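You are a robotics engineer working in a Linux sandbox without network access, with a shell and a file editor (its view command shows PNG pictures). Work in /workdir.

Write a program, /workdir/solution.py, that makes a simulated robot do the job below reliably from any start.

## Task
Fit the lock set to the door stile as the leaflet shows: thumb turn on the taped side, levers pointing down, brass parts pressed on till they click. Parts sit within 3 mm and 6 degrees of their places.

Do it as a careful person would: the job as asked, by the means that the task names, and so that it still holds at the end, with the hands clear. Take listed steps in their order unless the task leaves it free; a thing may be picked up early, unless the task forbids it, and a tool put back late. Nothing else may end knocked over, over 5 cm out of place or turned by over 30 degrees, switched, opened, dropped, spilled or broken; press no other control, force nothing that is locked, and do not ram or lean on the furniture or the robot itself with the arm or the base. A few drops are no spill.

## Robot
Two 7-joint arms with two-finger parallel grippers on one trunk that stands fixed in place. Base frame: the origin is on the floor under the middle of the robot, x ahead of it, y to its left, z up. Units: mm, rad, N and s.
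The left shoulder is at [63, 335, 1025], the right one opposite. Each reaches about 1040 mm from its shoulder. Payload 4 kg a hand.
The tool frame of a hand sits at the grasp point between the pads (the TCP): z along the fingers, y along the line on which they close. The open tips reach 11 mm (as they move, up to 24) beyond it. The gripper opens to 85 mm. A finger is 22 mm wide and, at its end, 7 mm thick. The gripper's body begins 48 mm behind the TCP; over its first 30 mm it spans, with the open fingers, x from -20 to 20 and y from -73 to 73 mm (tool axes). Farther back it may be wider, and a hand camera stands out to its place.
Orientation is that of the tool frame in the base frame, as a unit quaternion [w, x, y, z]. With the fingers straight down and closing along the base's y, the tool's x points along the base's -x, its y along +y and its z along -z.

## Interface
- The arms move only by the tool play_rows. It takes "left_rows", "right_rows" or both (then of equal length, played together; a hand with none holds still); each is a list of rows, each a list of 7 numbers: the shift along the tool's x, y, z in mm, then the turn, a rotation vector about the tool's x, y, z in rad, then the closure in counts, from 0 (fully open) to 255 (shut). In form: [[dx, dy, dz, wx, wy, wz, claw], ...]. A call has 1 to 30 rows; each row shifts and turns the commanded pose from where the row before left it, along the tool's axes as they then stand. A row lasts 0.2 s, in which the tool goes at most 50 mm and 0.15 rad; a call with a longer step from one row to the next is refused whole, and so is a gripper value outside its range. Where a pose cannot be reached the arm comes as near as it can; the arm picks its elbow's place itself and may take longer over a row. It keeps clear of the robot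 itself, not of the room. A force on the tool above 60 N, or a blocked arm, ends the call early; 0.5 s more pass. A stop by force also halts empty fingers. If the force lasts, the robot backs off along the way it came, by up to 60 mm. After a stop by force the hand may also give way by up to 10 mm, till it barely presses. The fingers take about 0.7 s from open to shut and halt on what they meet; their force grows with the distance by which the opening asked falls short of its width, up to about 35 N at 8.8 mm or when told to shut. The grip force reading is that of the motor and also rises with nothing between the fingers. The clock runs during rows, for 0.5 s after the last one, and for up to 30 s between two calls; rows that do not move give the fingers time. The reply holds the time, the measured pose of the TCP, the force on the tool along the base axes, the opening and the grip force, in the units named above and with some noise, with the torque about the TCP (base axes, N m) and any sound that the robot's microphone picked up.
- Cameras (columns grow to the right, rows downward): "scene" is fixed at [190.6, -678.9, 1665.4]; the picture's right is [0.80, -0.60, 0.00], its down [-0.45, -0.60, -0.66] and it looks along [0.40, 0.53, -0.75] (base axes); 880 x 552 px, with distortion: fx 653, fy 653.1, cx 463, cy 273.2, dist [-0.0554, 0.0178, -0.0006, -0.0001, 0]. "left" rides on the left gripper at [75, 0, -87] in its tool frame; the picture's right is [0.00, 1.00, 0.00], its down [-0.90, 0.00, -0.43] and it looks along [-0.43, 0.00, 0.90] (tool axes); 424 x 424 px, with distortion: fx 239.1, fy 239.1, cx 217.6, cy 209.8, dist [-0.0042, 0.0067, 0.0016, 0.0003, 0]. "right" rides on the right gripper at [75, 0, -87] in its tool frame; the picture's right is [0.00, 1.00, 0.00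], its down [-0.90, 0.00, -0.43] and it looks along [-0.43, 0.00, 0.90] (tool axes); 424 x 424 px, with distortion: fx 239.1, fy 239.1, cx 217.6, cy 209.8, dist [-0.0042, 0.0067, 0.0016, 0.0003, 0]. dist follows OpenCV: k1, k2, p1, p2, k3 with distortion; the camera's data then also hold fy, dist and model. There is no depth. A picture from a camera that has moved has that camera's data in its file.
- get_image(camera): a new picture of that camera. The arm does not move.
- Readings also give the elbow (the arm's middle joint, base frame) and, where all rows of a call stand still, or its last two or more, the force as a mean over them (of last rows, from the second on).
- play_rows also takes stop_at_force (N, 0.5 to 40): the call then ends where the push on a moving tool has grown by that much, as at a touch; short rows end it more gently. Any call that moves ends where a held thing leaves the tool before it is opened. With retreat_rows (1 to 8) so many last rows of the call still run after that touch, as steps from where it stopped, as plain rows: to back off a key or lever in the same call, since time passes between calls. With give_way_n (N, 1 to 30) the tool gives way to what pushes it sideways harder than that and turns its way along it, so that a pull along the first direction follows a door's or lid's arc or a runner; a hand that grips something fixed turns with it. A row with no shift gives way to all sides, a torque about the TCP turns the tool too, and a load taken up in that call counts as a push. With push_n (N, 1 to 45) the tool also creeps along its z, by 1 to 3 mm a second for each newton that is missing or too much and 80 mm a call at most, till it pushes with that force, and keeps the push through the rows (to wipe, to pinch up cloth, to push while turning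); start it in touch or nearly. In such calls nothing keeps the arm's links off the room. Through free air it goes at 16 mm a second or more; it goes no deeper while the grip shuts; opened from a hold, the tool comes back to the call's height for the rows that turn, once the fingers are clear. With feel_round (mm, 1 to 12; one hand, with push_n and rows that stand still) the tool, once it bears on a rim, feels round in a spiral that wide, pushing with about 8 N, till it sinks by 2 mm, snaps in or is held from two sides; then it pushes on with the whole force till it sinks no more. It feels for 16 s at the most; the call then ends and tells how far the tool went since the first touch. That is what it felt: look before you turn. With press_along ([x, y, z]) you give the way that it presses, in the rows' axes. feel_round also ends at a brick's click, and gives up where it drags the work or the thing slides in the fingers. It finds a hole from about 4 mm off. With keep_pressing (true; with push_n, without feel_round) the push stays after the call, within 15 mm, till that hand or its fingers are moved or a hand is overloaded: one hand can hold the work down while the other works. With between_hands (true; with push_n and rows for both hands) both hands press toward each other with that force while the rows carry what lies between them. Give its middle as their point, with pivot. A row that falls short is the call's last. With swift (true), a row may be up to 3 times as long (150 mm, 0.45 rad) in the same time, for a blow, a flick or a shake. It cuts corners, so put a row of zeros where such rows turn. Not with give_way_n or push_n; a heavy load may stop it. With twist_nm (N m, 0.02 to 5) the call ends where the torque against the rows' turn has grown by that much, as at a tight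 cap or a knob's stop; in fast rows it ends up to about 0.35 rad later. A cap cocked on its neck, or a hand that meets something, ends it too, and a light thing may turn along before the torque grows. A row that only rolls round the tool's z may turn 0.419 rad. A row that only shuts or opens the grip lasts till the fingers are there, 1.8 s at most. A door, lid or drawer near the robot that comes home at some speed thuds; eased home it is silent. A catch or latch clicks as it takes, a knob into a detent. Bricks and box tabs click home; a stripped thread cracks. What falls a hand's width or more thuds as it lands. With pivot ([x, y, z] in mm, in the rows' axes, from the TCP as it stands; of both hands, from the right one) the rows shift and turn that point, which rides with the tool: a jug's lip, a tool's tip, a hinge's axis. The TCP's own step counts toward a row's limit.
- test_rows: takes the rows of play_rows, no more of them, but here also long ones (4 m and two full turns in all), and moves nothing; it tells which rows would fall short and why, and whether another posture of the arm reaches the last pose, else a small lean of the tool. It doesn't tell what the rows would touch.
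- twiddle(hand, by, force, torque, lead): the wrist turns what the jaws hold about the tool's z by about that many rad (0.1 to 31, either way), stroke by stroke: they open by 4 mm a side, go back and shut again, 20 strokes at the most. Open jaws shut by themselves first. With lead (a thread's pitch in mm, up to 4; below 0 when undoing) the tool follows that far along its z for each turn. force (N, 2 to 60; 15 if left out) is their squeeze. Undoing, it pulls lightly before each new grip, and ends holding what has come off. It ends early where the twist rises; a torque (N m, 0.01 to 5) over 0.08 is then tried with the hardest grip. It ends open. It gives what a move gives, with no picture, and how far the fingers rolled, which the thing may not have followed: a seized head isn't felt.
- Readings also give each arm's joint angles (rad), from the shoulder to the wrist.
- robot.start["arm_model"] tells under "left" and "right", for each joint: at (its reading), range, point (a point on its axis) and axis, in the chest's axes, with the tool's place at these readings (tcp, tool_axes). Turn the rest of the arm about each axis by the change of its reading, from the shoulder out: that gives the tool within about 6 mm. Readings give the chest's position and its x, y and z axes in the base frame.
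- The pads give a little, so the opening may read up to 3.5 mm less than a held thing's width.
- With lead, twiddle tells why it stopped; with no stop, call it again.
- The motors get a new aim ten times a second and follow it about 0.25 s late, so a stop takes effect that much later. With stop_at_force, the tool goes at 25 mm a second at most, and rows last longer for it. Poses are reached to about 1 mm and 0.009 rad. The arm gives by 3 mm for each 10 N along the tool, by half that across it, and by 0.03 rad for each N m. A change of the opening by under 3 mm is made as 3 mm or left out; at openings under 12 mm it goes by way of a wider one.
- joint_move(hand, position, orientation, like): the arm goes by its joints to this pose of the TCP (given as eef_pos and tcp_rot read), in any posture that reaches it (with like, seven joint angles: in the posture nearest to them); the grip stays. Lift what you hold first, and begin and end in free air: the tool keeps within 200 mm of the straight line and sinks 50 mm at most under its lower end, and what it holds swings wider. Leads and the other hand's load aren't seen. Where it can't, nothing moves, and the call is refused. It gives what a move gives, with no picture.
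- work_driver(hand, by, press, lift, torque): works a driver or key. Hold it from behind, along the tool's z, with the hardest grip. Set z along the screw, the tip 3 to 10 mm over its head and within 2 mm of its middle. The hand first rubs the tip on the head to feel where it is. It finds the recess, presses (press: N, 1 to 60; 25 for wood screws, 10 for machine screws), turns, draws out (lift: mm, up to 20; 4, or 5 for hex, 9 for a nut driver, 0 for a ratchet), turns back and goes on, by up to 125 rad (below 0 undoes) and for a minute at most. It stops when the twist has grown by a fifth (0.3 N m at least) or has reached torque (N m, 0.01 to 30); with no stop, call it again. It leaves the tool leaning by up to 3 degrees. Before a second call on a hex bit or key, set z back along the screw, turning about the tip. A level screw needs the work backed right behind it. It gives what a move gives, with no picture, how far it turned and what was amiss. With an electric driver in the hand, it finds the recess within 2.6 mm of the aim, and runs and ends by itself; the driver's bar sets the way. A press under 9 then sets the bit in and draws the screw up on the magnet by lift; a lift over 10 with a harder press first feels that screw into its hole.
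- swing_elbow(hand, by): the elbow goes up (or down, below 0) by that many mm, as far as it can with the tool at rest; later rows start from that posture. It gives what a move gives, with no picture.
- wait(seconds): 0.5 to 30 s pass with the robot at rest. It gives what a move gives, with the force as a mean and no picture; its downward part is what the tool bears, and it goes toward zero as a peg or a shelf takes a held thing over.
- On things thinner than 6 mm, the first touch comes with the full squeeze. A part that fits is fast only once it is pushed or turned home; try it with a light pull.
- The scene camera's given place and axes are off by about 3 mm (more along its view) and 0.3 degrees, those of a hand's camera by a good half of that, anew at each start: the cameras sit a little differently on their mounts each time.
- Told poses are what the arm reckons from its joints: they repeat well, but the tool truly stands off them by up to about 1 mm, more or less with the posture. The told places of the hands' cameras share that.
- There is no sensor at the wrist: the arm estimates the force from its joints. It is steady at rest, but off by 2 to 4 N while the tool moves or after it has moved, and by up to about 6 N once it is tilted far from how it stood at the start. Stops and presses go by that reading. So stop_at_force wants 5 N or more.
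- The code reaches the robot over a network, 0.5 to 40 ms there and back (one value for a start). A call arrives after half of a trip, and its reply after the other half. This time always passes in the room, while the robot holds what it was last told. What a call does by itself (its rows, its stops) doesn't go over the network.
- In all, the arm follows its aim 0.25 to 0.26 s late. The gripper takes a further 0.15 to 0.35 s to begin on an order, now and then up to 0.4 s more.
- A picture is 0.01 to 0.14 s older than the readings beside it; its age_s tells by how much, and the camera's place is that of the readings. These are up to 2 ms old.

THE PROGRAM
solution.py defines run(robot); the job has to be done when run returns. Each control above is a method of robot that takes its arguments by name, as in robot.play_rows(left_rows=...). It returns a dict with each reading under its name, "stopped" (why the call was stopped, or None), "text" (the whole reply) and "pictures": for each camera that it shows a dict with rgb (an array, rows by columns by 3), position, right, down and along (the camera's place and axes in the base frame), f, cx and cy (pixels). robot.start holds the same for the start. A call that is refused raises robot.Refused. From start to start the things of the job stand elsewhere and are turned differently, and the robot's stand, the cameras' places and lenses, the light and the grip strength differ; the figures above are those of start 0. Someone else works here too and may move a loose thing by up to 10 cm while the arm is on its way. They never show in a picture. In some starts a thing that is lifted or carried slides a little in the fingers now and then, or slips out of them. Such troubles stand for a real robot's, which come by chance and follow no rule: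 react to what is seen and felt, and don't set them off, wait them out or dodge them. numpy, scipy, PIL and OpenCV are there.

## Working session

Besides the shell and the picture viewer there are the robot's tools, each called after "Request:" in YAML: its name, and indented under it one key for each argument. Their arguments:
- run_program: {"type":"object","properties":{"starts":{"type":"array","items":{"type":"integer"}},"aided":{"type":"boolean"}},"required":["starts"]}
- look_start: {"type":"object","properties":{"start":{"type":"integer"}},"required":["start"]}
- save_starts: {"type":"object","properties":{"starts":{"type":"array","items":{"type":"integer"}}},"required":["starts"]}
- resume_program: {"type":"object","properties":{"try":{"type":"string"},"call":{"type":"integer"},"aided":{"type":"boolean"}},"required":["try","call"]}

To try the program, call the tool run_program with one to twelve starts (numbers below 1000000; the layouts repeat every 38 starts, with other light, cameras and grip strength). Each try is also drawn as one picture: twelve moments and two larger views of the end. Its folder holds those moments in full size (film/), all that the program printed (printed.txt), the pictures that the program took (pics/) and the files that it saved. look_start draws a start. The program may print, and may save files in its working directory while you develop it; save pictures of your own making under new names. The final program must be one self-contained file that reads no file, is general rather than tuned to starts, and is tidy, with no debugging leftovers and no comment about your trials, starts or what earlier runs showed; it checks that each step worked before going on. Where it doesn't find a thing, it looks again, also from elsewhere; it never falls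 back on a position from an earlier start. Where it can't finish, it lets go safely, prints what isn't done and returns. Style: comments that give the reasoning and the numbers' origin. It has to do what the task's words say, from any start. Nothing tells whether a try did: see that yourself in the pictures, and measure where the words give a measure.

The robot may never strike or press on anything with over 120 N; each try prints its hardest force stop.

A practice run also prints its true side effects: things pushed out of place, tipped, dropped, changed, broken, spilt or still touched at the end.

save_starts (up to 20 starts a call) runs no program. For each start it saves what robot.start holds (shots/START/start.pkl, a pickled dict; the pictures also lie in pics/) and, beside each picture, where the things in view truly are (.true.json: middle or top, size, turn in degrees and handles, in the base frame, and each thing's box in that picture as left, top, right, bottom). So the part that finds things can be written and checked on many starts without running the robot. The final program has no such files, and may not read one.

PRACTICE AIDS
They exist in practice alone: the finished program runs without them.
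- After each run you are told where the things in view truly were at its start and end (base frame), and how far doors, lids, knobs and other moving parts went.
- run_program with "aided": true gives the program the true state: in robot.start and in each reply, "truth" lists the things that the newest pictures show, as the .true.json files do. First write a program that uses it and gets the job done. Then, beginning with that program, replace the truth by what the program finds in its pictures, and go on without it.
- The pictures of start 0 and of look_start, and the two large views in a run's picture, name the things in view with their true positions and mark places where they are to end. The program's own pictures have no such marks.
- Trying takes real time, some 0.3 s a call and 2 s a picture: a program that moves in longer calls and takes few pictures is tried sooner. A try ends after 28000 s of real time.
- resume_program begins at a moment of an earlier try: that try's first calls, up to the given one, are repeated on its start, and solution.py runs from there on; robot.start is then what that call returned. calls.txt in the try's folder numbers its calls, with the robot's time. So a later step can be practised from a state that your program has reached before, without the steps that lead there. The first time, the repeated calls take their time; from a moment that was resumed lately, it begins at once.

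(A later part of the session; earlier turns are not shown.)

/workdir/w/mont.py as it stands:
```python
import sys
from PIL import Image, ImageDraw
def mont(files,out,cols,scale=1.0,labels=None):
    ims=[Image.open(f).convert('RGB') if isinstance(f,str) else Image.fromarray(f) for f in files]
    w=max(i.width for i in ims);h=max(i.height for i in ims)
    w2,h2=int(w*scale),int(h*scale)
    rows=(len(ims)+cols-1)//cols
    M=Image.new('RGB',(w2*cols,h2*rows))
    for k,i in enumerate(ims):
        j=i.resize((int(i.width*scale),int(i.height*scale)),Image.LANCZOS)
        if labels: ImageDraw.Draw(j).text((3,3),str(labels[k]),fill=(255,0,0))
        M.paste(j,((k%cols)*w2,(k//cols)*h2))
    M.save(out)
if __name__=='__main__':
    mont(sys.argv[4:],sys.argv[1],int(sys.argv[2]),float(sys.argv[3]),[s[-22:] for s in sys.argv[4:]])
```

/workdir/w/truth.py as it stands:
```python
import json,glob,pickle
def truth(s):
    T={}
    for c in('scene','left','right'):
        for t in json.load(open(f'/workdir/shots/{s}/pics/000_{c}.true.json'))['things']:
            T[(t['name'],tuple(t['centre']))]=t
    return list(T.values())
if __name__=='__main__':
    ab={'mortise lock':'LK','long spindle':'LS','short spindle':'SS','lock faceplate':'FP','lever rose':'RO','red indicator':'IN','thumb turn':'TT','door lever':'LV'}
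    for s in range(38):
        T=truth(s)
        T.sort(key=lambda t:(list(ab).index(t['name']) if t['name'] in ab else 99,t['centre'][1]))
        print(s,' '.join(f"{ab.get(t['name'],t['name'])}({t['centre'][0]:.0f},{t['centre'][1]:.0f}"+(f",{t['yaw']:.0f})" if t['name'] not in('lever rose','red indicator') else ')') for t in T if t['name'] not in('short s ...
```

```bash
cd /workdir && cat src/i_watch.py; grep -n "def is_brass" -A22 src/*.py; cat w/zz.py
```

```text
# ---------------------------------------------------------------------------
# Watching the work.  A hand's camera lies in the very plane in which a part slides
# between the pads, so held and fitted parts are measured by the other hand's camera.
# ---------------------------------------------------------------------------

# Slides between the pads that are looked for (tool axes): up to 8 mm and 16 degrees.
SLIDES = spread(8, 0, 8, 1.0, [turn(Y, a * DEG) for a in range(-16, 17)])
STILE_MARKS = spaced(edge_points(STILE_WOOD[1:3]), 30)
DISCS = ("rose", "indicator", "thumb turn")


def hand_screen(arm, tool=None):
    return hand_shape(arm.width) + HAND_BODY, arm.at if tool is None else tool


def stile_in(bench, views, screens=()):
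    """The stile as an arm sees it from where it is: that cancels the arm's own error of about 1 mm."""
    return fit(STILE, bench.stile, views, (2, 2, 2, 0.1, 0.1, 0.5), reach=5, screens=bench.fitted() + list(screens))[0]


def watch(bench, arm, part, at, merit, tools):
    """Aim an arm's camera at a part that is `at` a pose by the stile.

    `merit` rates a line of sight from 0 to 1; the other hand is at the first of `tools` and will
    go on to the others.
    """
    points = apply(at, part.kind.balls[:, :3])
    middle, hand = points.mean(0), hand_screen(arm.other, tools[0])
    nearest = 200 + np.ptp(points, axis=0).max() / 2
    eyes = [eye for more in (0, 90) for _, eye in eyes_round(middle, nearest + more, range(15, 91, 15))]
    shown = np.array([1 - np.any([hidden(*screen, eye, points, grow=1) for screen in bench.screens(part) + [hand]], 0).mean()
                      for eye in eyes])
    costs = [4 * (1 - merit(unit(eye - middle))) + 3 * (1 - share) + 2 * hidden(*hand, eye, apply(bench.stile, STILE_MARKS)).mean()
             + (np.linalg.norm(eye - middle) - nearest) / 120 + np.linalg.norm(eye - (arm.at @ arm.mount)[:3, 3]) / 1000
             for eye, share in zip(eyes, shown / max(shown.max(), 0.01))]
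    arm.face(middle, zip(costs, eyes), np.vstack([placed(T, arm.other.carried()) for T in tools]))


def settled(model, T, view, near, far, slack, screens):
    """Fit a model among the changes `near` its pose T, unless one of the `far` ones fits clearly better."""
    close, away = (fit(model, scan(model, T, [view], changes, screens), [view], slack, 3.0, screens) for changes in (near, far))
    return away if away[1] > close[1] + 0.06 else close


def held_pose(part, view, tool, slack, screens):
    """Where a view across the pads shows a held part, the hand being at `tool`."""
    pads = shift(z=tip_reach(part.grip.width) - 8)
    model, screens = posed(part.kind.model, inv(pads) @ part.held), [hand_screen(part.arm, tool), *screens]
    T, _ = settled(model, tool @ pads, view, spread(2, min(slack[1], 2), 2, 0.5), SLIDES, slack, screens)
    return T @ inv(pads) @ part.held


def is_flipped(view, at):
    """Whether a rose `at` a pose is the other way round: its hole is in the 2 mm face, which a slanting view shows."""
    rim = fit(ROSE[:1], at, [view], (2, 1, 2, 1, 3, 1), reach=6)[0]
    face, back = (fit([Ring((0, 0, z), Z, 6.3)], rim, [view], (0.7, 0.7, 0.7, 0.1, 0.1, 0.1), reach=3)[1] for z in (9, 1))
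    return back > face


def is_brass(view, at):
    """Whether a disc `at` a pose would be where brass shows (yellowness 0.4 or more), and not the like boss (0)."""
    probes = apply(at, circle(shift(z=5), 16, 4)[0])
    return np.percentile(tints(view.colours(view.project(probes[None])))[..., 1], 75) > 0.2


def stands_out(bench, part):
    """How far out of its place a fitted part stands, seen from the side; raises Lost if it isn't there.

    Steel may be as bright as the bench behind it, so it is looked for from up to three sides.
    """
    axis, tried = (bench.stile @ part.place)[:3, 2], []
    # Only a spindle can go in too far.
    heights = np.arange(-8, part.kind.short + 8, 0.5) if "spindle" in part.kind.name else np.arange(0, part.kind.entry, 0.5)
    for _ in range(3):
        arm = min(bench.rig.arms, key=lambda arm: abs(arm.at[:3, 2] @ axis))
        watch(bench, arm, part, bench.stile @ part.place,
              lambda way: (1 - (way @ axis) ** 2) * all(way @ before < 0.85 for before in tried), [arm.other.at])
        view, hand = arm.look(), hand_screen(arm.other)
        stile = stile_in(bench, [view], [hand])
        place, screens = stile @ part.place, [(STILE, stile), hand, *bench.fitted(but=part)]
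        far = [shift(z=z) for z in heights if part.kind.name not in DISCS or is_brass(view, place @ shift(z=z))]
        if far:
            near = [change for change in far if abs(change[2, 3]) < 2] or far
            T, share = settled(part.kind.model, place, view, near, far, (0.7, 0.7, 1.5, 0.5, 0.5, 1), screens)
            if share > 0.25:
                return (inv(place) @ T)[2, 3]
        tried.append(unit(view.eye - place[:3, 3]))
    raise Lost()


src/i_watch.py:62:def is_brass(view, at):
src/i_watch.py-63-    """Whether a disc `at` a pose would be where brass shows (yellowness 0.4 or more), and not the like boss (0)."""
src/i_watch.py-64-    probes = apply(at, circle(shift(z=5), 16, 4)[0])
src/i_watch.py-65-    return np.percentile(tints(view.colours(view.project(probes[None])))[..., 1], 75) > 0.2
src/i_watch.py-66-
src/i_watch.py-67-
src/i_watch.py-68-def stands_out(bench, part):
src/i_watch.py-69-    """How far out of its place a fitted part stands, seen from the side; raises Lost if it isn't there.
src/i_watch.py-70-
src/i_watch.py-71-    Steel may be as bright as the bench behind it, so it is looked for from up to three sides.
src/i_watch.py-72-    """
src/i_watch.py-73-    axis, tried = (bench.stile @ part.place)[:3, 2], []
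src/i_watch.py-74-    # Only a spindle can go in too far.
src/i_watch.py-75-    heights = np.arange(-8, part.kind.short + 8, 0.5) if "spindle" in part.kind.name else np.arange(0, part.kind.entry, 0.5)
src/i_watch.py-76-    for _ in range(3):
src/i_watch.py-77-        arm = min(bench.rig.arms, key=lambda arm: abs(arm.at[:3, 2] @ axis))
src/i_watch.py-78-        watch(bench, arm, part, bench.stile @ part.place,
src/i_watch.py-79-              lambda way: (1 - (way @ axis) ** 2) * all(way @ before < 0.85 for before in tried), [arm.other.at])
src/i_watch.py-80-        view, hand = arm.look(), hand_screen(arm.other)
src/i_watch.py-81-        stile = stile_in(bench, [view], [hand])
src/i_watch.py-82-        place, screens = stile @ part.place, [(STILE, stile), hand, *bench.fitted(but=part)]
src/i_watch.py-83-        far = [shift(z=z) for z in heights if part.kind.name not in DISCS or is_brass(view, place @ shift(z=z))]
src/i_watch.py-84-        if far:
from dev import *
lg=Log(sys.argv[1],sys.argv[2]); p=np.array(eval(sys.argv[4]),float); R=float(sys.argv[5]); ims=[]
for i in sys.argv[3].split(','):
    v=lg[int(i)]; u=v.project(p[None])[0]; r=int(R*239/np.linalg.norm(v.eye-p))
    im=cv2.copyMakeBorder(overlay(v,[],S=1),300,300,300,300,0); x,y=int(u[0])+300,int(u[1])+300
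    im=cv2.resize(im[y-r:y+r,x-r:x+r],(400,400),interpolation=cv2.INTER_CUBIC); cv2.putText(im,i,(10,30),0,0.9,(255,0,255),2); ims.append(im)
tile(ims,4,400)
```

```bash
cd /workdir && cat src/c_vision.py
```

```text
# ---------------------------------------------------------------------------
# Seeing.  Things are modelled as boxes, rods and lines drawn on them; a pose is
# measured by drawing the model's visible edges onto the edges in the pictures.
# ---------------------------------------------------------------------------

SKIN = 0.15  # solids are shrunk by this in sight tests, so that they don't hide their own edges


def line(a, b, step):
    """Points and tangents along a straight edge; its corners, which blur, are left out."""
    a, b = np.asarray(a, float), np.asarray(b, float)
    n = max(1, int(np.linalg.norm(b - a) / step))
    share = (np.arange(n) + 1.0) / (n + 1)
    return a + share[:, None] * (b - a), np.tile(unit(b - a), (n, 1))


def circle(frame, radius, step):
    """Points and tangents round the z axis of `frame`."""
    t = np.linspace(0, 2 * np.pi, max(12, int(2 * np.pi * radius / step)), endpoint=False)
    out = np.column_stack([np.cos(t), np.sin(t), 0 * t])
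    return apply(frame, radius * out), np.cross(Z, out) @ frame[:3, :3].T


def slab(origin, way, low, high):
    """The stretch of each ray origin + t * way that lies between two parallel planes."""
    way = np.where(np.abs(way) < 1e-9, 1e-9, way)
    a, b = (low - origin) / way, (high - origin) / way
    return np.minimum(a, b), np.maximum(a, b)


class Box:
    def __init__(self, xs, ys, zs, frame=None, drawn=True):
        self.low, self.high = np.sort(np.array([xs, ys, zs], float), axis=1).T
        self.frame = np.eye(4) if frame is None else frame
        self.drawn = drawn

    def edges(self, eye, step):
        corner = np.array([self.low, self.high])
        for i, j, k in ((0, 1, 2), (1, 2, 0), (2, 0, 1)):
            for m, n in ((0, 0), (0, 1), (1, 0), (1, 1)):
                ends = corner.copy()
                ends[:, j], ends[:, k] = corner[m, j], corner[n, k]
                yield line(*apply(self.frame, ends), step)

    def hides(self, eye, points, grow):
        eye, points = apply(inv(self.frame), eye), apply(inv(self.frame), points)
        near, far = slab(eye, points - eye, self.low - grow, self.high + grow)
        return np.maximum(near.max(-1), 0) < np.minimum(far.min(-1), 1)


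class Rod:
    """A cylinder from a to b; `rims` tells which of its ends (0, 1) are sharp edges."""

    def __init__(self, a, b, radius, rims=(0, 1), drawn=True):
        way = np.subtract(b, a, dtype=float)
        self.frame = aim(a, way, np.eye(3)[np.argmin(np.abs(way))])
        self.length, self.radius, self.rims, self.drawn = np.linalg.norm(way), radius, rims, drawn
        self.low, self.high = np.array([(-radius, -radius, 0), (radius, radius, self.length)])

    def edges(self, eye, step):
        for end in self.rims:
            yield circle(self.frame @ shift(z=end * self.length), self.radius, step)
        x, y, _ = apply(inv(self.frame), eye)
        if np.hypot(x, y) > self.radius:
            for side in (-1, 1):
                t = np.arctan2(y, x) + side * np.arccos(self.radius / np.hypot(x, y))
                foot = self.radius * np.array([np.cos(t), np.sin(t), 0])
                yield line(*apply(self.frame, [foot, foot + self.length * Z]), step)

    def hides(self, eye, points, grow):
        eye, points = apply(inv(self.frame), eye), apply(inv(self.frame), points)
        way = points - eye
        a = np.maximum((way[..., :2] ** 2).sum(-1), 1e-9)
        b = way[..., :2] @ eye[:2]
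        root = np.sqrt(np.maximum(b * b - a * (eye[:2] @ eye[:2] - (self.radius + grow) ** 2), 0))
        near, far = slab(eye[2], way[..., 2], -grow, self.length + grow)
        near, far = np.maximum(near, (-b - root) / a), np.minimum(far, (-b + root) / a)
        return np.maximum(near, 0) < np.minimum(far, 1)


class Mark:
    """Edges without a body: the rim of a hole, the border of a tape."""

    drawn = True

    def hides(self, eye, points, grow):
        return np.zeros(points.shape[:-1], bool)


class Ring(Mark):
    def __init__(self, at, axis, radius):
        self.frame, self.radius = aim(at, axis, np.eye(3)[np.argmin(np.abs(axis))]), radius

    def edges(self, eye, step):
        yield circle(self.frame, self.radius, step)


class Path(Mark):
    def __init__(self, *corners):
        self.corners, self.frame = corners, np.eye(4)

    def edges(self, eye, step):
        for a, b in zip(self.corners, self.corners[1:]):
            yield line(*apply(self.frame, [a, b]), step)


def posed(model, T):
    """A copy of a model, moved by T within its frame."""
    model = [copy.copy(solid) for solid in model]
    for solid in model:
        solid.frame = T @ solid.frame
    return model


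def window(xs, ys, z):
    """A level rectangle."""
    return Path(*[(xs[i], ys[j], z) for i, j in ((0, 0), (1, 0), (1, 1), (0, 1), (0, 0))])


def hidden(model, T, eye, points, grow=-SKIN):
    """Which of the points the model at pose T hides from the eye."""
    eye, points = apply(inv(T), eye), apply(inv(T), points)
    return np.any([solid.hides(eye, points, grow) for solid in model], axis=0)


class View:
    """A picture, its camera's pose (x right, y down, z ahead) and what stands in its way."""

    def __init__(self, picture, frame=None, screens=()):
        told = aim(picture["position"], picture["along"], np.array(picture["right"], float))
        self.frame = told if frame is None else frame
        self.eye = self.frame[:3, 3]
        self.focal = np.array([picture["f"], picture.get("fy", picture["f"])])
        self.centre = np.array([picture["cx"], picture["cy"]])
        self.lens = np.array(picture.get("dist", np.zeros(5)), float)
        self.rgb = cv2.GaussianBlur(np.asarray(picture["rgb"], np.float32), (0, 0), 0.6)
        self.screens = list(screens)

    def project(self, points):
        """Pixels of base-frame points; what lies behind or far beside the camera lands outside."""
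        q = apply(inv(self.frame), points)
        depth = np.maximum(q[..., 2], 1e-3)
        x, y = np.clip(q[..., 0] / depth, -2, 2), np.clip(q[..., 1] / depth, -2, 2)
        k1, k2, p1, p2, k3 = self.lens
        r = x * x + y * y
        bulge = 1 + r * (k1 + r * (k2 + r * k3))
        u = x * bulge + 2 * p1 * x * y + p2 * (r + 2 * x * x)
        v = y * bulge + 2 * p2 * x * y + p1 * (r + 2 * y * y)
        return np.stack([u, v], -1) * self.focal + self.centre

    def colours(self, pixels):
        pixels = np.asarray(pixels, np.float32)
        return cv2.remap(self.rgb, pixels[..., 0], pixels[..., 1], cv2.INTER_LINEAR,
                         borderMode=cv2.BORDER_REPLICATE)

    def sees(self, points, screens=()):
        pixels = self.project(points)
        seen = np.all((pixels > 3) & (pixels < np.array(self.rgb.shape[1::-1]) - 4), axis=-1)
        for model, T in self.screens + list(screens):
            seen &= ~hidden(model, T, self.eye, points, grow=0.8)
        return seen


def outline(view, model, T, screens=(), spacing=3.0):
    """Points (about `spacing` px apart) and tangents on the edges of a model that a view shows."""
    eye = apply(inv(T), view.eye)
    step = spacing * np.linalg.norm(eye) / view.focal[0]
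    drawn = [edge for solid in model if solid.drawn for edge in solid.edges(eye, step)]
    points = apply(T, np.vstack([edge[0] for edge in drawn]))
    tangents = np.vstack([edge[1] for edge in drawn]) @ T[:3, :3].T
    keep = view.sees(points, screens) & ~hidden(model, T, view.eye, points)
    # An edge seen nearly end on has no direction in the picture.
    keep &= np.abs((unit(points - view.eye) * tangents).sum(1)) < 0.97
    return points[keep], tangents[keep]


def clearness(contrast):
    """0 to 1.  A contrast of 0.1 is a plain edge, 0.03 is about the grain of a dim picture."""
    return contrast ** 2 / (contrast ** 2 + 0.1 ** 2)


def scan(model, T, views, changes, screens=()):
    """Of the poses T @ change, the one whose outline lies best on the edges in the views."""
    changes, total = np.array(changes), np.zeros(len(changes))
    for view in views:
        points, tangents = outline(view, model, T, screens, spacing=4.0)
        if not len(points):
            continue
        moved = T @ changes @ inv(T)
        for first in range(0, len(moved), 500):
            R, t = moved[first:first + 500, :3, :3], moved[first:first + 500, None, :3, 3]
            at = points @ R.transpose(0, 2, 1) + t
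            pixels = view.project(at)
            along = unit(view.project(at + 0.1 * tangents @ R.transpose(0, 2, 1)) - pixels + 1e-9)
            across = along[..., ::-1] * (1, -1)
            a, b = view.colours(pixels + across), view.colours(pixels - across)
            contrast = np.linalg.norm(a - b, axis=-1) / ((a + b).mean(-1) + 60)
            total[first:first + 500] += clearness(contrast).sum(1)
    return T @ changes[total.argmax()]


def spread(x=0.0, y=0.0, z=0.0, step=1.0, turns=(np.eye(4),)):
    """Changes for `scan`: a grid of shifts up to x, y, z either way, each with all the turns."""
    xs, ys, zs = [step * np.arange(-round(r / step), round(r / step) + 1) for r in (x, y, z)]
    changes = np.tile(np.array(turns)[:, None], (1, len(xs) * len(ys) * len(zs), 1, 1))
    changes[..., :3, 3] += np.stack(np.meshgrid(xs, ys, zs), -1).reshape(-1, 3)
    return changes.reshape(-1, 4, 4)


class Trace:
    """A model's visible edge points in one view, with the picture's contrast across each."""

    PITCH = 0.5  # px between the samples across an edge

    def __init__(self, view, model, T, reach, screens=()):
        points, tangents = outline(view, model, T, screens)
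        self.view, self.local, self.count = view, apply(inv(T), points), len(points)
        if not self.count:
            return
        self.pixels = view.project(points)
        along = unit(view.project(points + 0.1 * tangents) - self.pixels)
        self.normals = along[:, ::-1] * (1, -1)
        across = np.arange(-reach - 1, reach + 1.01, self.PITCH)
        rows = self.pixels[:, None] + across[:, None] * self.normals[:, None]
        profile = np.mean([view.colours(rows + k * along[:, None]) for k in (-1, 0, 1)], axis=0)
        # Contrast: the change of colour per pixel as a share of the brightness round the edge.
        level = profile.mean((1, 2))[:, None] + 30
        contrast = np.linalg.norm(profile[:, 2:] - profile[:, :-2], axis=2) / level
        before, here, after = contrast[:, :-2], contrast[:, 1:-1], contrast[:, 2:]
        peak = (here >= before) & (here > after)
        self.contrast = np.where(peak, here, 0)
        bend = np.where(peak, before - 2 * here + after, -1)
        self.offsets = across[2:-2] + self.PITCH * np.where(peak, (before - after) / (2 * bend), 0)

    def match(self, T, width):
        """Per point: px to the best edge within about `width`, a weight, and px per mm of shift."""
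        points = apply(T, self.local)
        pixels = self.view.project(points)
        misses = self.offsets - ((pixels - self.pixels) * self.normals).sum(1)[:, None]
        merit = clearness(self.contrast) * np.exp(-0.5 * (misses / width) ** 2)
        best = np.arange(self.count), merit.argmax(1)
        slopes = [((self.view.project(points + 0.1 * e) - pixels) * self.normals).sum(1) / 0.1 for e in (X, Y, Z)]
        return misses[best], merit[best], np.column_stack(slopes)


def fit(model, T, views, slack, reach=6.0, screens=()):
    """Refine the pose T of a model on the views.

    `slack` holds how far the pose may be off, along and about its own axes (mm, degrees), and
    `reach` how far (px) from the drawn edges the real ones are sought.  Returns the pose and the
    share of the model's visible outline that lies on an edge.
    """
    start, stiffness = T, 1 / np.maximum(np.multiply(slack, [1, 1, 1, DEG, DEG, DEG]), 1e-6) ** 2
    widths = [w for w in (12.0, 8.0, 5.0, 3.0, 2.0, 1.3) if w < reach] + [0.8, 0.6]
    for width in widths:
        traces = [Trace(view, model, T, np.ceil(2 * width + 1), screens) for view in views]
        traces = [trace for trace in traces if trace.count]
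        if sum(trace.count for trace in traces) < 12:
            return start, 0.0
        for _ in range(4):
            off = inv(start) @ T
            H, g = np.diag(stiffness), -stiffness * np.r_[off[:3, 3], rotvec(off)]
            for trace in traces:
                miss, weight, slopes = trace.match(T, width)
                slopes = slopes @ T[:3, :3]
                J = np.hstack([slopes, np.cross(trace.local, slopes)])
                # Neighbouring points share their errors, so each counts as if 1.5 widths unsure.
                weight = weight / (1.5 * width) ** 2
                H, g = H + J.T @ (weight[:, None] * J), g + J.T @ (weight * miss)
            step = np.linalg.solve(H, g)
            T = T @ shift(*step[:3]) @ turn(step[3:])
    return T, float(np.concatenate([trace.match(T, 0.8)[1] for trace in traces]).mean())
```

```bash
cd /workdir/w && cat dev.py | head -70; python zz.py 056 564 38,39,40,36 620,50,920 130; sed -n 76,120p log.py | cut -c1-250
```

```text
import sys,glob,json,pickle,os
sys.path.insert(0,'/workdir/w')
for _f in sorted(glob.glob('/workdir/src/[a-y]_*.py')): exec(compile(open(_f).read(),_f,'exec'))
from mont import mont
from vt import loadpic,save,grid
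def qpose(p,q): return pose(p,Rotation.from_quat([q[1],q[2],q[3],q[0]]).as_matrix())
def overlay(view,items,S=3,crop=None,gamma=1.0,screens=()):
    im=cv2.resize(np.clip(view.rgb,0,255),None,fx=S,fy=S,interpolation=cv2.INTER_CUBIC)
    im=(255*(np.clip(im,0,255)/255)**gamma).astype(np.uint8); allp=[]
    for model,T in items:
        tr=Trace(view,model,T,3,screens)
        if not tr.count: continue
        m,w,_=tr.match(T,0.8); allp.append(tr.pixels)
        for u,ww in zip(tr.pixels,w):
            cv2.circle(im,tuple(np.round(((u+.5)*S-.5)*16).astype(int)),14,(0,255,0) if ww>0.4 else (255,0,0),-1,cv2.LINE_AA,4)
    if crop is not None and allp:
        p=np.vstack(allp); lo=np.maximum(p.min(0)-crop,0)*S; hi=(p.max(0)+crop)*S
        im=im[int(lo[1]):int(hi[1]),int(lo[0]):int(hi[0])]
    return np.ascontiguousarray(im)
def fitshape(build,p0,obs,slack,iters=(4,3,2,1.3,1,0.8,0.8),psig=3.0):
    """obs: list of [T,[views]]; fits shape params shared and poses"""
    p=np.array(p0,float); starts=[o[0].copy() for o in obs]
    st=1/np.maximum(np.multiply(slack,[1,1,1,DEG,DEG,DEG]),1e-6)**2
    for w in iters:
      for rep in range(2):
        n=len(p); H=np.eye(n)/psig**2; g=(np.array(p0)-p)/psig**2; blocks=[]
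        for o,s0 in zip(obs,starts):
            T=o[0]; off=inv(s0)@T
            A=np.diag(st); b=-st*np.r_[off[:3,3],rotvec(off)]; C=np.zeros((6,n))
            for v in o[1]:
                tr=Trace(v,build(p),T,np.ceil(2*w+1))
                if not tr.count: continue
                miss,wt,sl=tr.match(T,w); sl=sl@T[:3,:3]; J=np.hstack([sl,np.cross(tr.local,sl)]); wt=wt/(1.5*w)**2
                eye=apply(inv(T),v.eye); step=3.0*np.linalg.norm(eye)/v.focal[0]
                P0=np.vstack([e[0] for s in build(p) if s.drawn for e in s.edges(eye,step)])
                from scipy.spatial import cKDTree
                idx=cKDTree(P0).query(tr.local)[1]; Jp=np.zeros((tr.count,n))
                for k in range(n):
                    for eps in (1e-4,-1e-4):
                        q=p.copy(); q[k]+=eps
                        P1=np.vstack([e[0] for s in build(q) if s.drawn for e in s.edges(eye,step)])
                        if len(P1)==len(P0): Jp[:,k]=(((P1-P0)[idx]/eps)*sl).sum(1); break
                A+=J.T@(wt[:,None]*J); b+=J.T@(wt*miss); C+=J.T@(wt[:,None]*Jp); H+=Jp.T@(wt[:,None]*Jp); g+=Jp.T@(wt*miss)
            Ai=np.linalg.inv(A); H-=C.T@Ai@C; g-=C.T@Ai@b; blocks.append((Ai,b,C))
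        dp=np.linalg.solve(H,g); p+=dp
        for o,(Ai,b,C) in zip(obs,blocks):
            s=Ai@(b-C@dp); o[0]=o[0]@shift(*s[:3])@turn(s[3:])
    return p,np.sqrt(np.diag(np.linalg.inv(H)))
np.set_printoptions(precision=2,suppress=True,linewidth=160)
def calib(pic):
    v=View(pic,MOUNT); T=scan(OPEN_HAND,np.eye(4),[v],spread(4,4,6,0.5)); T,sc=fit(OPEN_HAND,T,[v],[1.5,1.5,2,.15,.15,.15],reach=2.5)
    return inv(T)@MOUNT,sc
class Run:
    def __init__(s,name):
        s.dir=glob.glob(f'/workdir/runs/{name}*')[0]; s.fix={}; s.mount={}; s.told={}
        st=int(s.dir.split('start')[-1])
        f=f'/workdir/shots/{st}/start.pkl'
        d=pickle.load(open(f,'rb'))
        for h in('left','right'):
            s.told[h]=inv(qpose(d[h+'_eef_pos'],d[h+'_tcp_rot']))@View(d['pictures'][h]).frame
            s.mount[h],sc=calib(d['pictures'][h])
    def files(s,h): return sorted(glob.glob(f'{s.dir}/pics/*_{h}.png'))
    def view(s,n,h,width=85):
        pic=loadpic(f'{s.dir}/pics/{n:03d}_{h}.png' if isinstance(n,int) else n)
        if h=='scene': return View(pic)
        tool=View(pic).frame@inv(s.told[h]); v=View(pic,tool@s.mount[h],[(hand_shape(width),tool)]); v.tool=tool
        return v
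def ortho(v,T,xr,yr,res):
    xs=np.arange(xr[0],xr[1],res); ys=np.arange(yr[0],yr[1],res)
    P=apply(T,np.stack([*np.meshgrid(xs,ys),np.zeros((len(ys),len(xs)))],-1))
    r = "lost"
    try: r = _so(bench, part); return r
    finally:
        t = _near(part, part.last); n = len(_S["pics"]) - 1
        _case(f="out", pic=n, kind=part.kind.name, place=part.place, truth=t, out=r, hands=[(a.name, a.at, a.width) for a in bench.rig.arms])
        L("stands_out pic%d %s %s %s" % (n, r if r == "lost" else round(r, 1), _S["fits"], t))
_si = stile_in
def stile_in(bench, views, screens=()):
    r = _si(bench, views, screens); L("sight stile pic%d %s %s" % (views[-1].n, _d(r), _S["fits"][-1])); return r
_wrap(Job, "centre_spindle", lambda s, p, pl: _state(p.arm), lambda r, s, p, pl: _state(p.arm))
for _n in ("hand_over", "set_down", "back_up", "secure", "recover"): _wrap(Job, _n, lambda *a: "")
def _ins(s, p, st, goal): _S["goal"] = (s, p, goal); return _grip(p)
_wrap(Job, "insert", _ins)
_lu = Job.line_up
def _lu2(s, p, goal): _S["place"] = _lu(s, p, goal); return _S["place"]
Job.line_up = _lu2
def _state(arm):
    s, p, goal = _S.get("goal") or (None, None, None)
    if p is None or p.arm is not arm or "place" not in _S: return "%s at %s F%s w%.1f" % (arm.name, arm.at[:3, 3], arm.force - arm.idle_force, arm.width)
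    G = _S["place"]
    sp = [(q["name"][0], q["centre"][1]) for q in (_S.get("truth") or []) if isinstance(q, dict) and "spindle" in q["name"] and abs(q["centre"][2] - 863) < 3]
    return "%s F%s w%.1f %s" % (_d(inv(G) @ arm.at @ p.held), (arm.force - arm.idle_force) @ G[:3, :3], arm.width, sp)
_wrap(Arm, "creep", None, lambda r, arm, *a: "%s %s" % (r, _state(arm)))
_wrap(Arm, "push", None, lambda r, arm, way, f: "%s %s" % (f, _state(arm)))
_wrap(Arm, "rub", None, lambda r, arm, way, f, **k: "%s %s %s" % (f, k or "", _state(arm)))
_wrap(Arm, "tare", None, lambda r, arm: "%s %s" % (arm.idle_force, _state(arm)))
_wrap(Arm, "travel", None, lambda r, arm, T, then=(), ask=True: "%s %s q%s" % (arm.name, T[:3, 3].round(), arm.joints))
_fit = fit
def fit(*a, **k):
    r = _fit(*a, **k); _S["fits"] = (_S.get("fits") or [])[-1:] + [round(r[1], 2)]; return r
_init = Job.__init__
def _init2(self, robot): _S["job"] = self; _init(self, robot); _S["rig"] = self.rig
Job.__init__ = _init2
_run = run
def run(robot):
    try: _run(robot)
    except Exception: L(_tb.format_exc()); _b.print(_tb.format_exc()[-600:])
    L("END", [(q["name"], q["centre"]) for q in _S.get("truth") or []])
    _b.print("time", _S["rig"].reading["time"], "calls", _S["n"], "cpu %.0f" % _time.process_time())
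```

View /workdir/w/m.png

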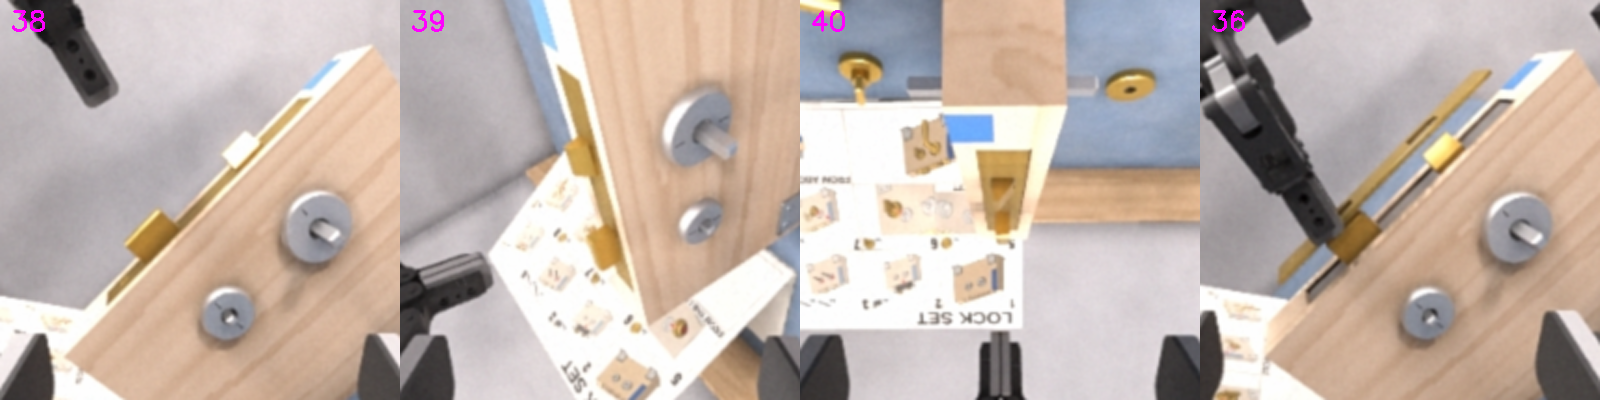

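```bash
cd /workdir && cat src/d_models.py; sed -n 70,110p w/dev.py; grep -h "stands_out" runs/05[0-6]_start*/log.txt | grep -- "919.0\], -90\|920.0\], -90\|921.0\], -90" | awk '{print $5,$6,$7}' | tr '\n' ';'
```

```text
# ---------------------------------------------------------------------------
# What the things look like.  Sizes were measured in calibrated pictures.
# ---------------------------------------------------------------------------

BENCH_Z, STILE_TOP = 740.0, 920.0

# The hand camera in the tool frame, as specified; the real one sits 1 to 2 mm off.
MOUNT = aim((75.0, 0.0, -87.4), (-0.4301, 0.0, 0.9028), Y)

# Edges of one open finger and of the palm (tool frame), on which the camera is calibrated.
HAND_EDGES = [
    [(-10.84, 42.72, 5.92), (-10.71, 42.61, -24.88)], [(6.69, 42.76, 11.64), (-5.17, 42.65, 11.40)],
    [(11.28, 48.15, 7.95), (11.09, 41.88, 7.81)], [(10.92, 44.25, 6.15), (11.11, 44.11, -24.97)],
    [(11.08, 49.31, -1.50), (11.14, 49.21, -24.96)], [(11.12, 48.52, -26.05), (11.13, 44.20, -26.05)],
    [(17.60, 30.02, -48.12), (17.60, 20.65, -59.07)], [(11.56, 14.64, -48.88), (11.55, 7.81, -48.87)],
    [(11.09, 6.95, -48.82), (11.07, 0.44, -50.57)], [(11.10, 15.17, -49.10), (11.10, 15.17, -51.14)]]
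OPEN_HAND = [Path(*np.multiply(edge, (1, side, 1))) for edge in HAND_EDGES for side in (1, -1)]


def tip_reach(width):
    """How far the finger tips stand beyond the TCP: they swing on 57 mm links, from 11 to 24 mm."""
    return np.sqrt(57.15 ** 2 - (width / 2 - 4.9) ** 2) - 32.6


def hand_shape(width):
    """What the gripper hides from a camera at an opening."""
    half, tip = width / 2, tip_reach(width)
    parts = [Box((-12, 12), (-16, 16), (-90, -48)), Box((-15, 15), (-40, 40), (-90, -53))]
    for side in (1, -1):
        knuckle = np.array([0, side * (half + 7.8), tip - 44])
        link = aim(knuckle, (0, side * 12.7, -77) - knuckle, X)
        parts += [Box((-11, 11), (side * half, side * (half + 7)), (tip - 38, tip)),
                  Box((-8, 8), (side * (half + 6), side * (half + 14)), (tip - 38, tip - 5)),
                  Box((-18, 18), (-7, 7), (-7, 57), link),
                  Box((-14, 14), (side * (half + 10), side * 75), (-90, tip - 36))]
    return parts


# What else of a hand stands in the way of the other hand's camera: its body, camera and module.
HAND_BODY = [Rod((0, 0, -75), (0, 0, -330), 42), Box((-57, 97), (-23, 23), (-120, -80)),
             Box((0, 80), (-55, 55), (-170, -140))]
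WRIST_BALLS = np.array([(0, 0, -230, 39), (0, 0, -265, 39)], float)


def finger_balls(width):
    """The fingers as balls (x, y, z, radius in the tool frame), for keeping clear."""
    half, tip, balls = width / 2, tip_reach(width), []
    for side in (1, -1):
        balls += [(x, side * (half + 3.5), tip - z, 3.5) for x in (-7.5, 0, 7.5) for z in (3.5, 12, 22, 34)]
        balls += [(0, side * (half + 7), tip - z, 8) for z in (13, 24, 34)]
    return np.array(balls, float)


def palm_balls(width):
    """The rest of the hand: knuckles, body, camera and wrist."""
    half, tip = width / 2, tip_reach(width)
    balls = [(0, 0, z, 39) for z in (-125, -160, -195)] + [(80, 0, -98, 22), (-43, 0, -102, 23), (0, 0, -68, 20)]
    for side in (1, -1):
        balls += [(x, side * (half + y), tip - 47, 9) for x in (-9, 9) for y in (8, 23)]
        balls += [(0, side * 58, -68 - 0.2 * width, 14), (0, side * 28, -80, 20), (57, side * 30, -158, 26)]
    return np.vstack([balls, WRIST_BALLS])


def hand_balls(width):
    return np.vstack([finger_balls(width), palm_balls(width)])


# The stile: origin in the middle of its top, x away from the taped end, the tape on the -y face.
HALF_THICK, BOSS_HEIGHT, BOSS_Z = 22.0, 7.0, -57.0
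LEVER_X, TURN_X = -39.0, 39.0
BOSSES = {LEVER_X: (21.5, 6.8), TURN_X: (16.5, 4.9)}  # radius and bore radius
STILE_WOOD = [Box((-130, 130), (-22, 22), (-180, -6), drawn=False),
              window((-130, 130), (-22, 22), 0), window((-90.6, 90.6), (-12.5, 12.5), 0),
              Path((-124, -22, -105), (-124, -22, 0), (-124, -4, 0), (-98, -4, 0), (-98, -22, 0),
                   (-98, -22, -105), (-124, -22, -105))]
for _side in (1, -1):
    STILE_WOOD += [Box((-130, 130), (_side * 12.5, _side * 22), (-7, 0), drawn=False),
                   Box((_side * 90.6, _side * 130), (-22, 22), (-7, 0), drawn=False),
                   Path((-130, _side * 22, 0), (-130, _side * 22, -180)),
                   Path((130, _side * 22, 0), (130, _side * 22, -180))]
MORTISE = [window((-62.4, 62.4), (-7.8, 7.8), -6)]


def seat(side, x):
    """The frame on a face (side 1 or -1) at a boss, in the stile's frame: z outward, x up."""
    return aim((x, side * HALF_THICK, BOSS_Z), side * Y, Z)


def boss(side, x):
    radius, bore = BOSSES[x]
    foot, face = apply(seat(side, x), [(0, 0, 0), (0, 0, BOSS_HEIGHT)])
    return [Rod(foot, face, radius, rims=(1,)), Ring(face, Y, bore)]


STILE = STILE_WOOD + MORTISE + [piece for s in (1, -1) for x in BOSSES for piece in boss(s, x)]

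BENCH = Box((-250, 450), (-675, 675), (-220, -180))
# The wall to the right of the bench, and the one behind it with the bench's back board.
WALLS = [Box((-1000, 600), (-900, -700), (-900, 900)), Box((470, 600), (-900, 900), (-900, 900)),
         Box((430, 470), (-675, 675), (-180, -90))]
BRACKETS = [Box((x - 21, x + 21), ys, zs) for x in (-100, 100)
            for ys, zs in (((-47, 47), (-180, -175)), ((-25, 25), (-180, -143)))]

# The leaflet: origin under the middle of its lower edge, x toward its easel.
SHEET_FRAME = turn(Y, 32 * DEG)
LEAFLET = [Box((0, 2), (-212, 212), (0, 305), SHEET_FRAME), Box((0, 300), (-212, 212), (0, 2), drawn=False)]

# The rest for the faceplate and the spindles, and the lock's holder: origins on the bench.
REST = [Box((-85, 85), (-60, 60), (0, 8))] + [Box((-85, 85), (18 * s, 26 * s), (8, 20)) for s in (1, -1)]
HOLDER = [Box((-75, 75), (8 * s, 30 * s), (0, 40)) for s in (1, -1)]

# Lock and faceplate: origin in the middle of the plate's top, x toward the dead bolt.
LOCK = [Box((-89.5, 89.5), (-11.8, 11.8), (-3, 0)), Box((22.8, 54.8), (-4.8, 4.8), (0, 20)),
        window((-49.5, -27.5), (-6, 6), 0), Box((-49.5, -27.5), (-6, 6), (0, 5), drawn=False),
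        Box((-61, 61), (-7, 7), (-81, -3))]
HUBS = [Path(*[(x + half * i, 7 * side, BOSS_Z + 3 + half * j) for i, j in ((1, 1), (1, -1), (-1, -1), (-1, 1), (1, 1))])
        for x, half in ((LEVER_X, 4.5), (TURN_X, 3.5)) for side in (1, -1)]
FACEPLATE = [Box((-89.5, 89.5), (-12, 12), (-3, 0)),
             window((-50.2, -27.3), (-6.4, 6.4), 0), window((22.4, 55.5), (-5.1, 5.1), 0)]

# Spindles: origin in the middle, z along them.
LONG_SPINDLE = [Box((-4, 4), (-4, 4), (-52.5, 52.5))]
SHORT_SPINDLE = [Box((-3, 3), (-3, 3), (-36.5, 36.5))]

# Parts for the faces: origin in the middle of the back, z outward, x up once they are fitted.
ROSE = [Rod((0, 0, 0), (0, 0, 9.4), 25.1), Ring((0, 0, 10), Z, 6.3)]
INDICATOR = [Rod((0, 0, 0), (0, 0, 9.2), 20.1), Rod((0, 0, 9), (0, 0, 20.6), 11.8, rims=(1,)),
             Ring((0, 0, 21), Z, 9.3)]
THUMB_TURN = [Rod((0, 0, 0), (0, 0, 9.2), 20.1), Rod((0, 0, 9), (0, 0, 19.6), 8.8, rims=(1,)),
              Box((-14.7, 14.7), (-3.8, 3.8), (19.6, 36.3))]
NECK = 48.2  # from the lever's socket to the axis of its handle
LEVER = [Rod((0, 0, 0), (0, 0, 38), 9.4, rims=(0,)), Rod((-11, 0, NECK), (-100, 0, NECK), 9.4, rims=(1,)),
         Rod((0, 0, 36), (-13, 0, NECK + 1), 9.4, drawn=False)]


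    P=apply(T,np.stack([*np.meshgrid(xs,ys),np.zeros((len(ys),len(xs)))],-1))
    uv=v.project(P).astype(np.float32)
    return grid(np.clip(cv2.remap(v.rgb,uv[...,0],uv[...,1],cv2.INTER_CUBIC),0,255).astype(np.uint8),xr,yr,res)
class Fake:
    class Refused(Exception): pass
    def __init__(s,st=0): s.start=pickle.load(open(f'/workdir/shots/{st}/start.pkl','rb'))
def setj(arm,q):
    T=arm.chain(q)[2][0]; r=arm.rig.reading; x,y,z,w=Rotation.from_matrix(T[:3,:3]).as_quat()
    r[arm.name+'_joint angles']=list(q); r[arm.name+'_eef_pos']=list(T[:3,3]); r[arm.name+'_tcp_rot']=[w,x,y,z]; arm.aimed=T
def survey(run):
    S,vs=pickle.load(open(run+'/views.pkl','rb')); fs=sorted(glob.glob(run+'/pics/*.png'))
    fs=[f for n in('scene','left','right') for f in fs if f.endswith(f'000_{n}.png')]+[f for f in fs if '/000_' not in f]
    out=[]
    for f,d in zip(fs,vs):
        v=View(loadpic(f),d['frame'],[(hand_shape(85),d['tool'])] if d['tool'] is not None else []); out.append(v)
    return S,out
from truth import truth
def truepose(t):
    c=t['centre']; a=t['yaw']*DEG; n=t['name']
    if n=='mortise lock': return shift(c[0],c[1],829)@turn(Z,a+np.pi/2)
    if n=='lock faceplate': return shift(c[0],c[1],763)@turn(Z,a+np.pi/2)
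    if 'spindle' in n: return aim(c,turn(Z,a)[:3,0],Z)
    return shift(c[0],c[1],740)@turn(Z,a)
SURVEYS=sorted(glob.glob('/workdir/runs/018_start*'),key=lambda r:int(r.split('start')[-1])%38)
KINDS=make_kinds()
class Log:
    """views of a logged run: Log('019',1)[6] -> View with .d (logged state)"""
    def __init__(s,run,st):
        s.dir=f'/workdir/runs/{run}_start{st}'; s.d=pickle.load(open(s.dir+'/views.pkl','rb'))
        fs={h:sorted(glob.glob(f'{s.dir}/pics/*_{h}.png'),key=lambda f:int(f.split('/')[-1].split('_')[0])) for h in('left','right')}
        for d in s.d: d['file']=fs[d['arm']].pop(0) if fs[d['arm']] else None
    def __len__(s): return len(s.d)
    def __getitem__(s,i):
        d=s.d[i]; v=View(loadpic(d['file']),d['frame'],[(hand_shape(d['width']),d['tool'])]); v.d=d; v.tool=d['tool']; return v
def items(v):
    out=[]
    for n,at,held,place in v.d['parts']:
        T=at if at is not None else v.d['stile']@place if place is not None else v.tool@held if held is not None else None
        if T is not None: out.append((KINDS[n].model,T))
    return out
def tile(ims,cols,size=None):
0.1 [0.73, 0.73];1.4 [0.64, 0.64];1.1 [0.65, 0.65];1.3 [0.59, 0.59];1.2 [0.62, 0.62];0.7 [0.8, 0.8];0.7 [0.89, 0.89];0.9 [0.65, 0.65];0.8 [0.65, 0.65];0.9 [0.65, 0.65];0.9 [0.64, 0.64];0.0 [0.56, 0.56];0.9 [0.86, 0.86];-0.3 [0.66, 0.66];0.5 [0.72, 0.72];-0.7 [0.63, 0.63];0.5 [0.75, 0.75];0.7 [0.48, 0.48];2.9 [0.55, 0.55];0.6 [0.79, 0.79];0.9 [0.67, 0.67];0.9 [0.69, 0.69];-0.1 [0.6, 0.6];0.9 [0.66, 0.66];-0.2 [0.62, 0.62];-0.3 [0.8, 0.8];0.6 [0.92, 0.92];-0.4 [0.71, 0.71];0.1 [0.67, 0.67];0.6 [0.68, 0.68];0.6 [0.91, 0.91];0.9 [0.71, 0.71];2.6 [0.65, 0.65];0.6 [0.94, 0.94];0.2 [0.78, 0.78];0.6 [0.79, 0.79];-0.6 [0.59, 0.59];0.5 [0.77, 0.77];-0.2 [0.62, 0.62];0.9 [0.44, 0.44];1.0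 [0.58, 0.58];0.8 [0.62, 0.62];0.5 [0.89, 0.89];-0.0 [0.68, 0.68];0.8 [0.56, 0.56];lost [0.0, 0.0];0.0 [0.56, 0.56];-0.1 [0.67, 0.67];0.1 [0.81, 0.81];0.5 [0.69, 0.71];
```

```bash
cd /workdir && cat src/h_bench.py
```

```text
# ---------------------------------------------------------------------------
# Keeping track of what is where.
# ---------------------------------------------------------------------------

# Points on the bench (stile's frame) to look at: the two sides first, then what those views miss.
LOOKOUTS = [(0, 240), (0, -240), (-170, 70), (-170, -70), (190, 130), (150, -110), (-110, 440), (-110, -440),
            (190, 400), (120, -400)]


def look_down(arm, point, distance, screens, steepness=90):
    """A view of a point on the bench, from as near that angle (degrees) as the arm comfortably gets."""
    eyes = [(rise, eye) for rise, eye in eyes_round(point, distance, (90, 78, 66, 54))
            if not any(hidden(model, T, eye, point[None] + 10 * Z, grow=15)[0] for model, T in screens)]
    arm.face(point, [(0.03 * abs(steepness - rise) + (steepness < 90) * arm.rig.chance.uniform(), eye) for rise, eye in eyes])
    return arm.look()


class Bench:
    def __init__(self, rig):
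        self.rig, self.room = rig, rig.room
        kinds = make_kinds()
        self.parts = [Part(kinds[name]) for name in [*kinds, "rose", "lever"]]
        self.stile = self.leaflet = None

    def all(self, name):
        return [part for part in self.parts if part.kind.name == name]

    def fitted(self, but=None):
        return [(part.kind.model, self.stile @ part.place) for part in self.parts if part.place is not None and part is not but]

    def screens(self, but=None):
        """What may hide the bench."""
        return [(STILE + BRACKETS, self.stile)] + self.fitted(but) + ([] if self.leaflet is None else [(LEAFLET, self.leaflet)])

    def chart(self, view):
        return Chart(view, self.stile, self.screens())

    def lay(self, part, lie, spot):
        """Note that a part lies at a spot."""
        part.lie, part.at, part.last = lie, spot @ lie.T, spot[:3, 3]
        self.room.put(part, part.kind.model, part.at)
        if lie is self.all("lock")[0].kind.lies[0]:
            self.room.put("holder", HOLDER, spot)

    def forget(self, part):
        part.at = None
        self.room.remove(part)

    def fix(self, part, place):
        """Note that a part is at its place (stile's frame)."""
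        part.arm, part.place, part.last = None, place, apply(self.stile, place[:3, 3])
        self.room.put(part, part.kind.model, self.stile @ place)

    def unfix(self, part):
        part.place, part.disturbed, part.misses = None, True, 0
        part.clicked = part.pressed = part.done = False
        self.room.remove(part)

    def missing(self):
        return [part for part in self.parts if part.at is None and part.arm is None and part.place is None]

    def survey(self):
        """Find the stile, the leaflet and the parts."""
        pictures = self.rig.reading["pictures"]
        for arm in self.rig.arms:
            arm.calibrate(pictures[arm.name])
        # Until the bench has been seen, the hands stay above the tallest thing on it, the leaflet.
        self.room.put("unseen", [Box((250, 2000), (-2000, 2000), (0, 1010))], np.eye(4))
        views = [View(pictures["scene"])] + [arm.view(pictures[arm.name]) for arm in self.rig.arms]
        self.stile, share = find_stile(views)
        for arm in self.rig.arms:
            if share < 0.33:
                views = [look_down(arm, np.array([580, 100 * arm.side - 80, BENCH_Z]), 520, [])]
                self.stile, share = find_stile(views)
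                arm.park()
        if share < 0.33:
            raise Trouble("the stile wasn't found")
        self.room.put("fixed", STILE + BRACKETS + WALLS, self.stile)
        self.room.put("bench", [Box((-2000, 2000), (-2000, 2000), (0, BENCH_Z))], np.eye(4))
        self.room.top = apply(self.stile, (BENCH.low + BENCH.high) / 2)[:2], (BENCH.high - BENCH.low)[:2] / 2
        views = [self.look_out(x, y) for x, y in LOOKOUTS[:2]]
        self.stile = scan(STILE, self.stile, views, spread(10, 10, 0, 2, [turn(Z, a * DEG) for a in range(-3, 4)]))
        self.stile = fit(STILE, self.stile, views, (3, 3, 0.3, 0.05, 0.05, 2), reach=4)[0]
        self.room.put("fixed", STILE + BRACKETS + WALLS, self.stile)
        self.leaflet = find_leaflet([self.chart(view) for view in views + [View(self.rig.picture("scene"))]], self.stile)
        if self.leaflet is not None:
            self.room.put("leaflet", LEAFLET, self.leaflet)
        self.room.remove("unseen")
        self.spot(self.missing(), [self.chart(view) for view in views])
        self.search(self.missing(), LOOKOUTS[2:])

    def look_out(self, x, y, distance=520, steepness=90):
        arm = self.rig.arm(y)
        if np.linalg.norm(arm.other.at[:2, 3] - apply(self.stile, (x, y, 0))[:2]) < 300:
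            arm.other.park()
        return look_down(arm, apply(self.stile, (x, y, -180)), distance, self.screens(), steepness)

    def search(self, parts, lookouts, steepness=90):
        """Look from place after place till the parts are found."""
        for x, y in lookouts:
            parts = [part for part in parts if part.at is None]
            if not parts:
                return
            try:
                self.spot(parts, [self.chart(self.look_out(x, y, 420, steepness))])
            except Trouble:
                continue

    def find(self, part):
        """Look for a lost part, first where it was last, and then all over again aslant, out of the glare."""
        lookouts, part.disturbed = LOOKOUTS, True
        if part.last is not None:
            last = np.clip(apply(inv(self.stile), part.last)[:2], (-200, -600), (250, 600))
            last[1] = np.copysign(max(abs(last[1]), 70), last[1])  # beside the stile, not on it
            self.search([part], [last])
            lookouts = [last] + sorted(LOOKOUTS, key=lambda point: np.linalg.norm(point - last))
        for steepness in (66, 90):
            self.search([part], lookouts, steepness)
        if part.at is None:
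            raise Trouble("it wasn't found")

    def sighting(self, kind, lie, chart, spot, twins):
        """Measure a thing at a spot; the red knob is what tells the indicator from the thumb turn."""
        spot, score = lie.measure(chart, spot, twins)
        if lie is kind.lies[0] and kind.name in ("indicator", "thumb turn"):
            red = chart.read("red", apply(spot, circle(shift(z=21), 4, 2)[0])).mean() > 0
            score *= red == (kind.name == "indicator")
        return spot, score

    def is_taken(self, lie, spot, but):
        """Whether another part is known to lie there."""
        probes = apply(spot, lie.inner) - 2 * Z
        return any(hidden(part.kind.model, part.at, 1e6 * Z, probes * (1, 1, 0) + BENCH_Z * Z, grow=2).mean() > 0.3
                   for part in self.parts if part.at is not None and part is not but and part.kind.grips and but.kind.grips)

    def spot(self, parts, charts):
        """Give places to those of the parts that the charts show, the surest sightings first."""
        sightings = []
        for kind in {part.kind.name: part.kind for part in parts}.values():
            lies = dict.fromkeys(lie for part in parts if part.kind is kind for lie in part.lies)
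            for lie, chart in itertools.product(lies, charts):
                for guess in lie.guesses(chart, 4):
                    spot, score = self.sighting(kind, lie, chart, guess, lie.twins)
                    if score > kind.least:
                        doubt = 0.7 if lie.stand and any(part.doubted for part in parts if part.kind is kind) else 1
                        sightings.append((score * lie.odds(chart, spot) * doubt, spot, kind, lie))
        parts = list(parts)
        for _, spot, kind, lie in sorted(sightings, key=lambda sighting: -sighting[0]):
            part = next((part for part in parts if part.kind is kind), None)
            if part and not self.is_taken(lie, spot, part):
                self.lay(part, lie, spot)
                parts.remove(part)

    def refresh(self, view, wanted, anew):
        """Measure the parts that a close view shows; any may have been moved meanwhile.

        With `anew`, the wanted part's way of lying is decided afresh, as it is seen better now.
        Without, the fingers are about to hide it, and a poorer score will do.
        """
        chart, moved = self.chart(view), []
        for part in self.parts:
            if part.at is not None and (part is wanted or part.lie.shown(chart, part.spot) > 0.8):
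                twins = part.lie.twins if anew and part is wanted else (0,)
                spot, score = self.sighting(part.kind, part.lie, chart, part.spot, twins)
                unsure = anew and part is wanted and (part.disturbed or part.doubted) and part.lie in part.lies
                if score > part.kind.least * (1 if anew else 0.7) and not unsure:
                    self.lay(part, part.lie, spot)
                else:
                    moved.append(part)
        if wanted in moved:
            self.forget(wanted)
            wanted.disturbed = True
        self.spot(moved, [chart])

    def gauge(self, part, views):
        """Find how high each end of a fallen spindle lies, as it may lean on the rest.

        It has been measured in the first view, so its ends lie on two of that view's rays.
        """
        model, eye = part.kind.model, views[0].eye
        rays = apply(part.at, model[0].high[2] * np.array([-Z, Z])) - eye
        changes = []
        for heights in itertools.product(BENCH_Z + np.arange(3, RAIL_TOP + 15, 1.5), repeat=2):
            a, b = eye + rays * ((heights - eye[2]) / rays[:, 2])[:, None]
            changes.append(inv(part.at) @ aim((a + b) / 2, b - a, part.at[:3, 0]))
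        at = fit(model, scan(model, part.at, views, changes), views, (1.5, 1.5, 3, 2, 2, 0.1), reach=3)[0]
        spot = pose((*at[:2, 3], BENCH_Z)) @ turn(Z, yaw_of(part.spot))
        self.lay(part, Lie(model, inv(spot) @ at, stand=RAIL_TOP), spot)

    def free_spots(self, part, lie, side):
        """Spots on one side where a part could lie with room round it, by places, the easiest for both arms first."""
        places = apply(self.stile, level_grid(np.arange(-150, 150, 35), side * np.arange(105, 421, 35), -180).reshape(-1, 3))
        places[:, 2] = BENCH_Z
        for place in places[np.argsort(cdist(places, [arm.shoulder for arm in self.rig.arms]).max(1))]:
            spots = np.array([pose(place) @ roll for roll in rolls(12)])
            balls = np.array([placed(spot @ lie.T, part.kind.balls) for spot in spots])
            yield spots[(self.room.gap(balls, skip=[part, "bench"]) > 20) & on_bench(self.stile, balls[..., :3], 25).all(1)]
```

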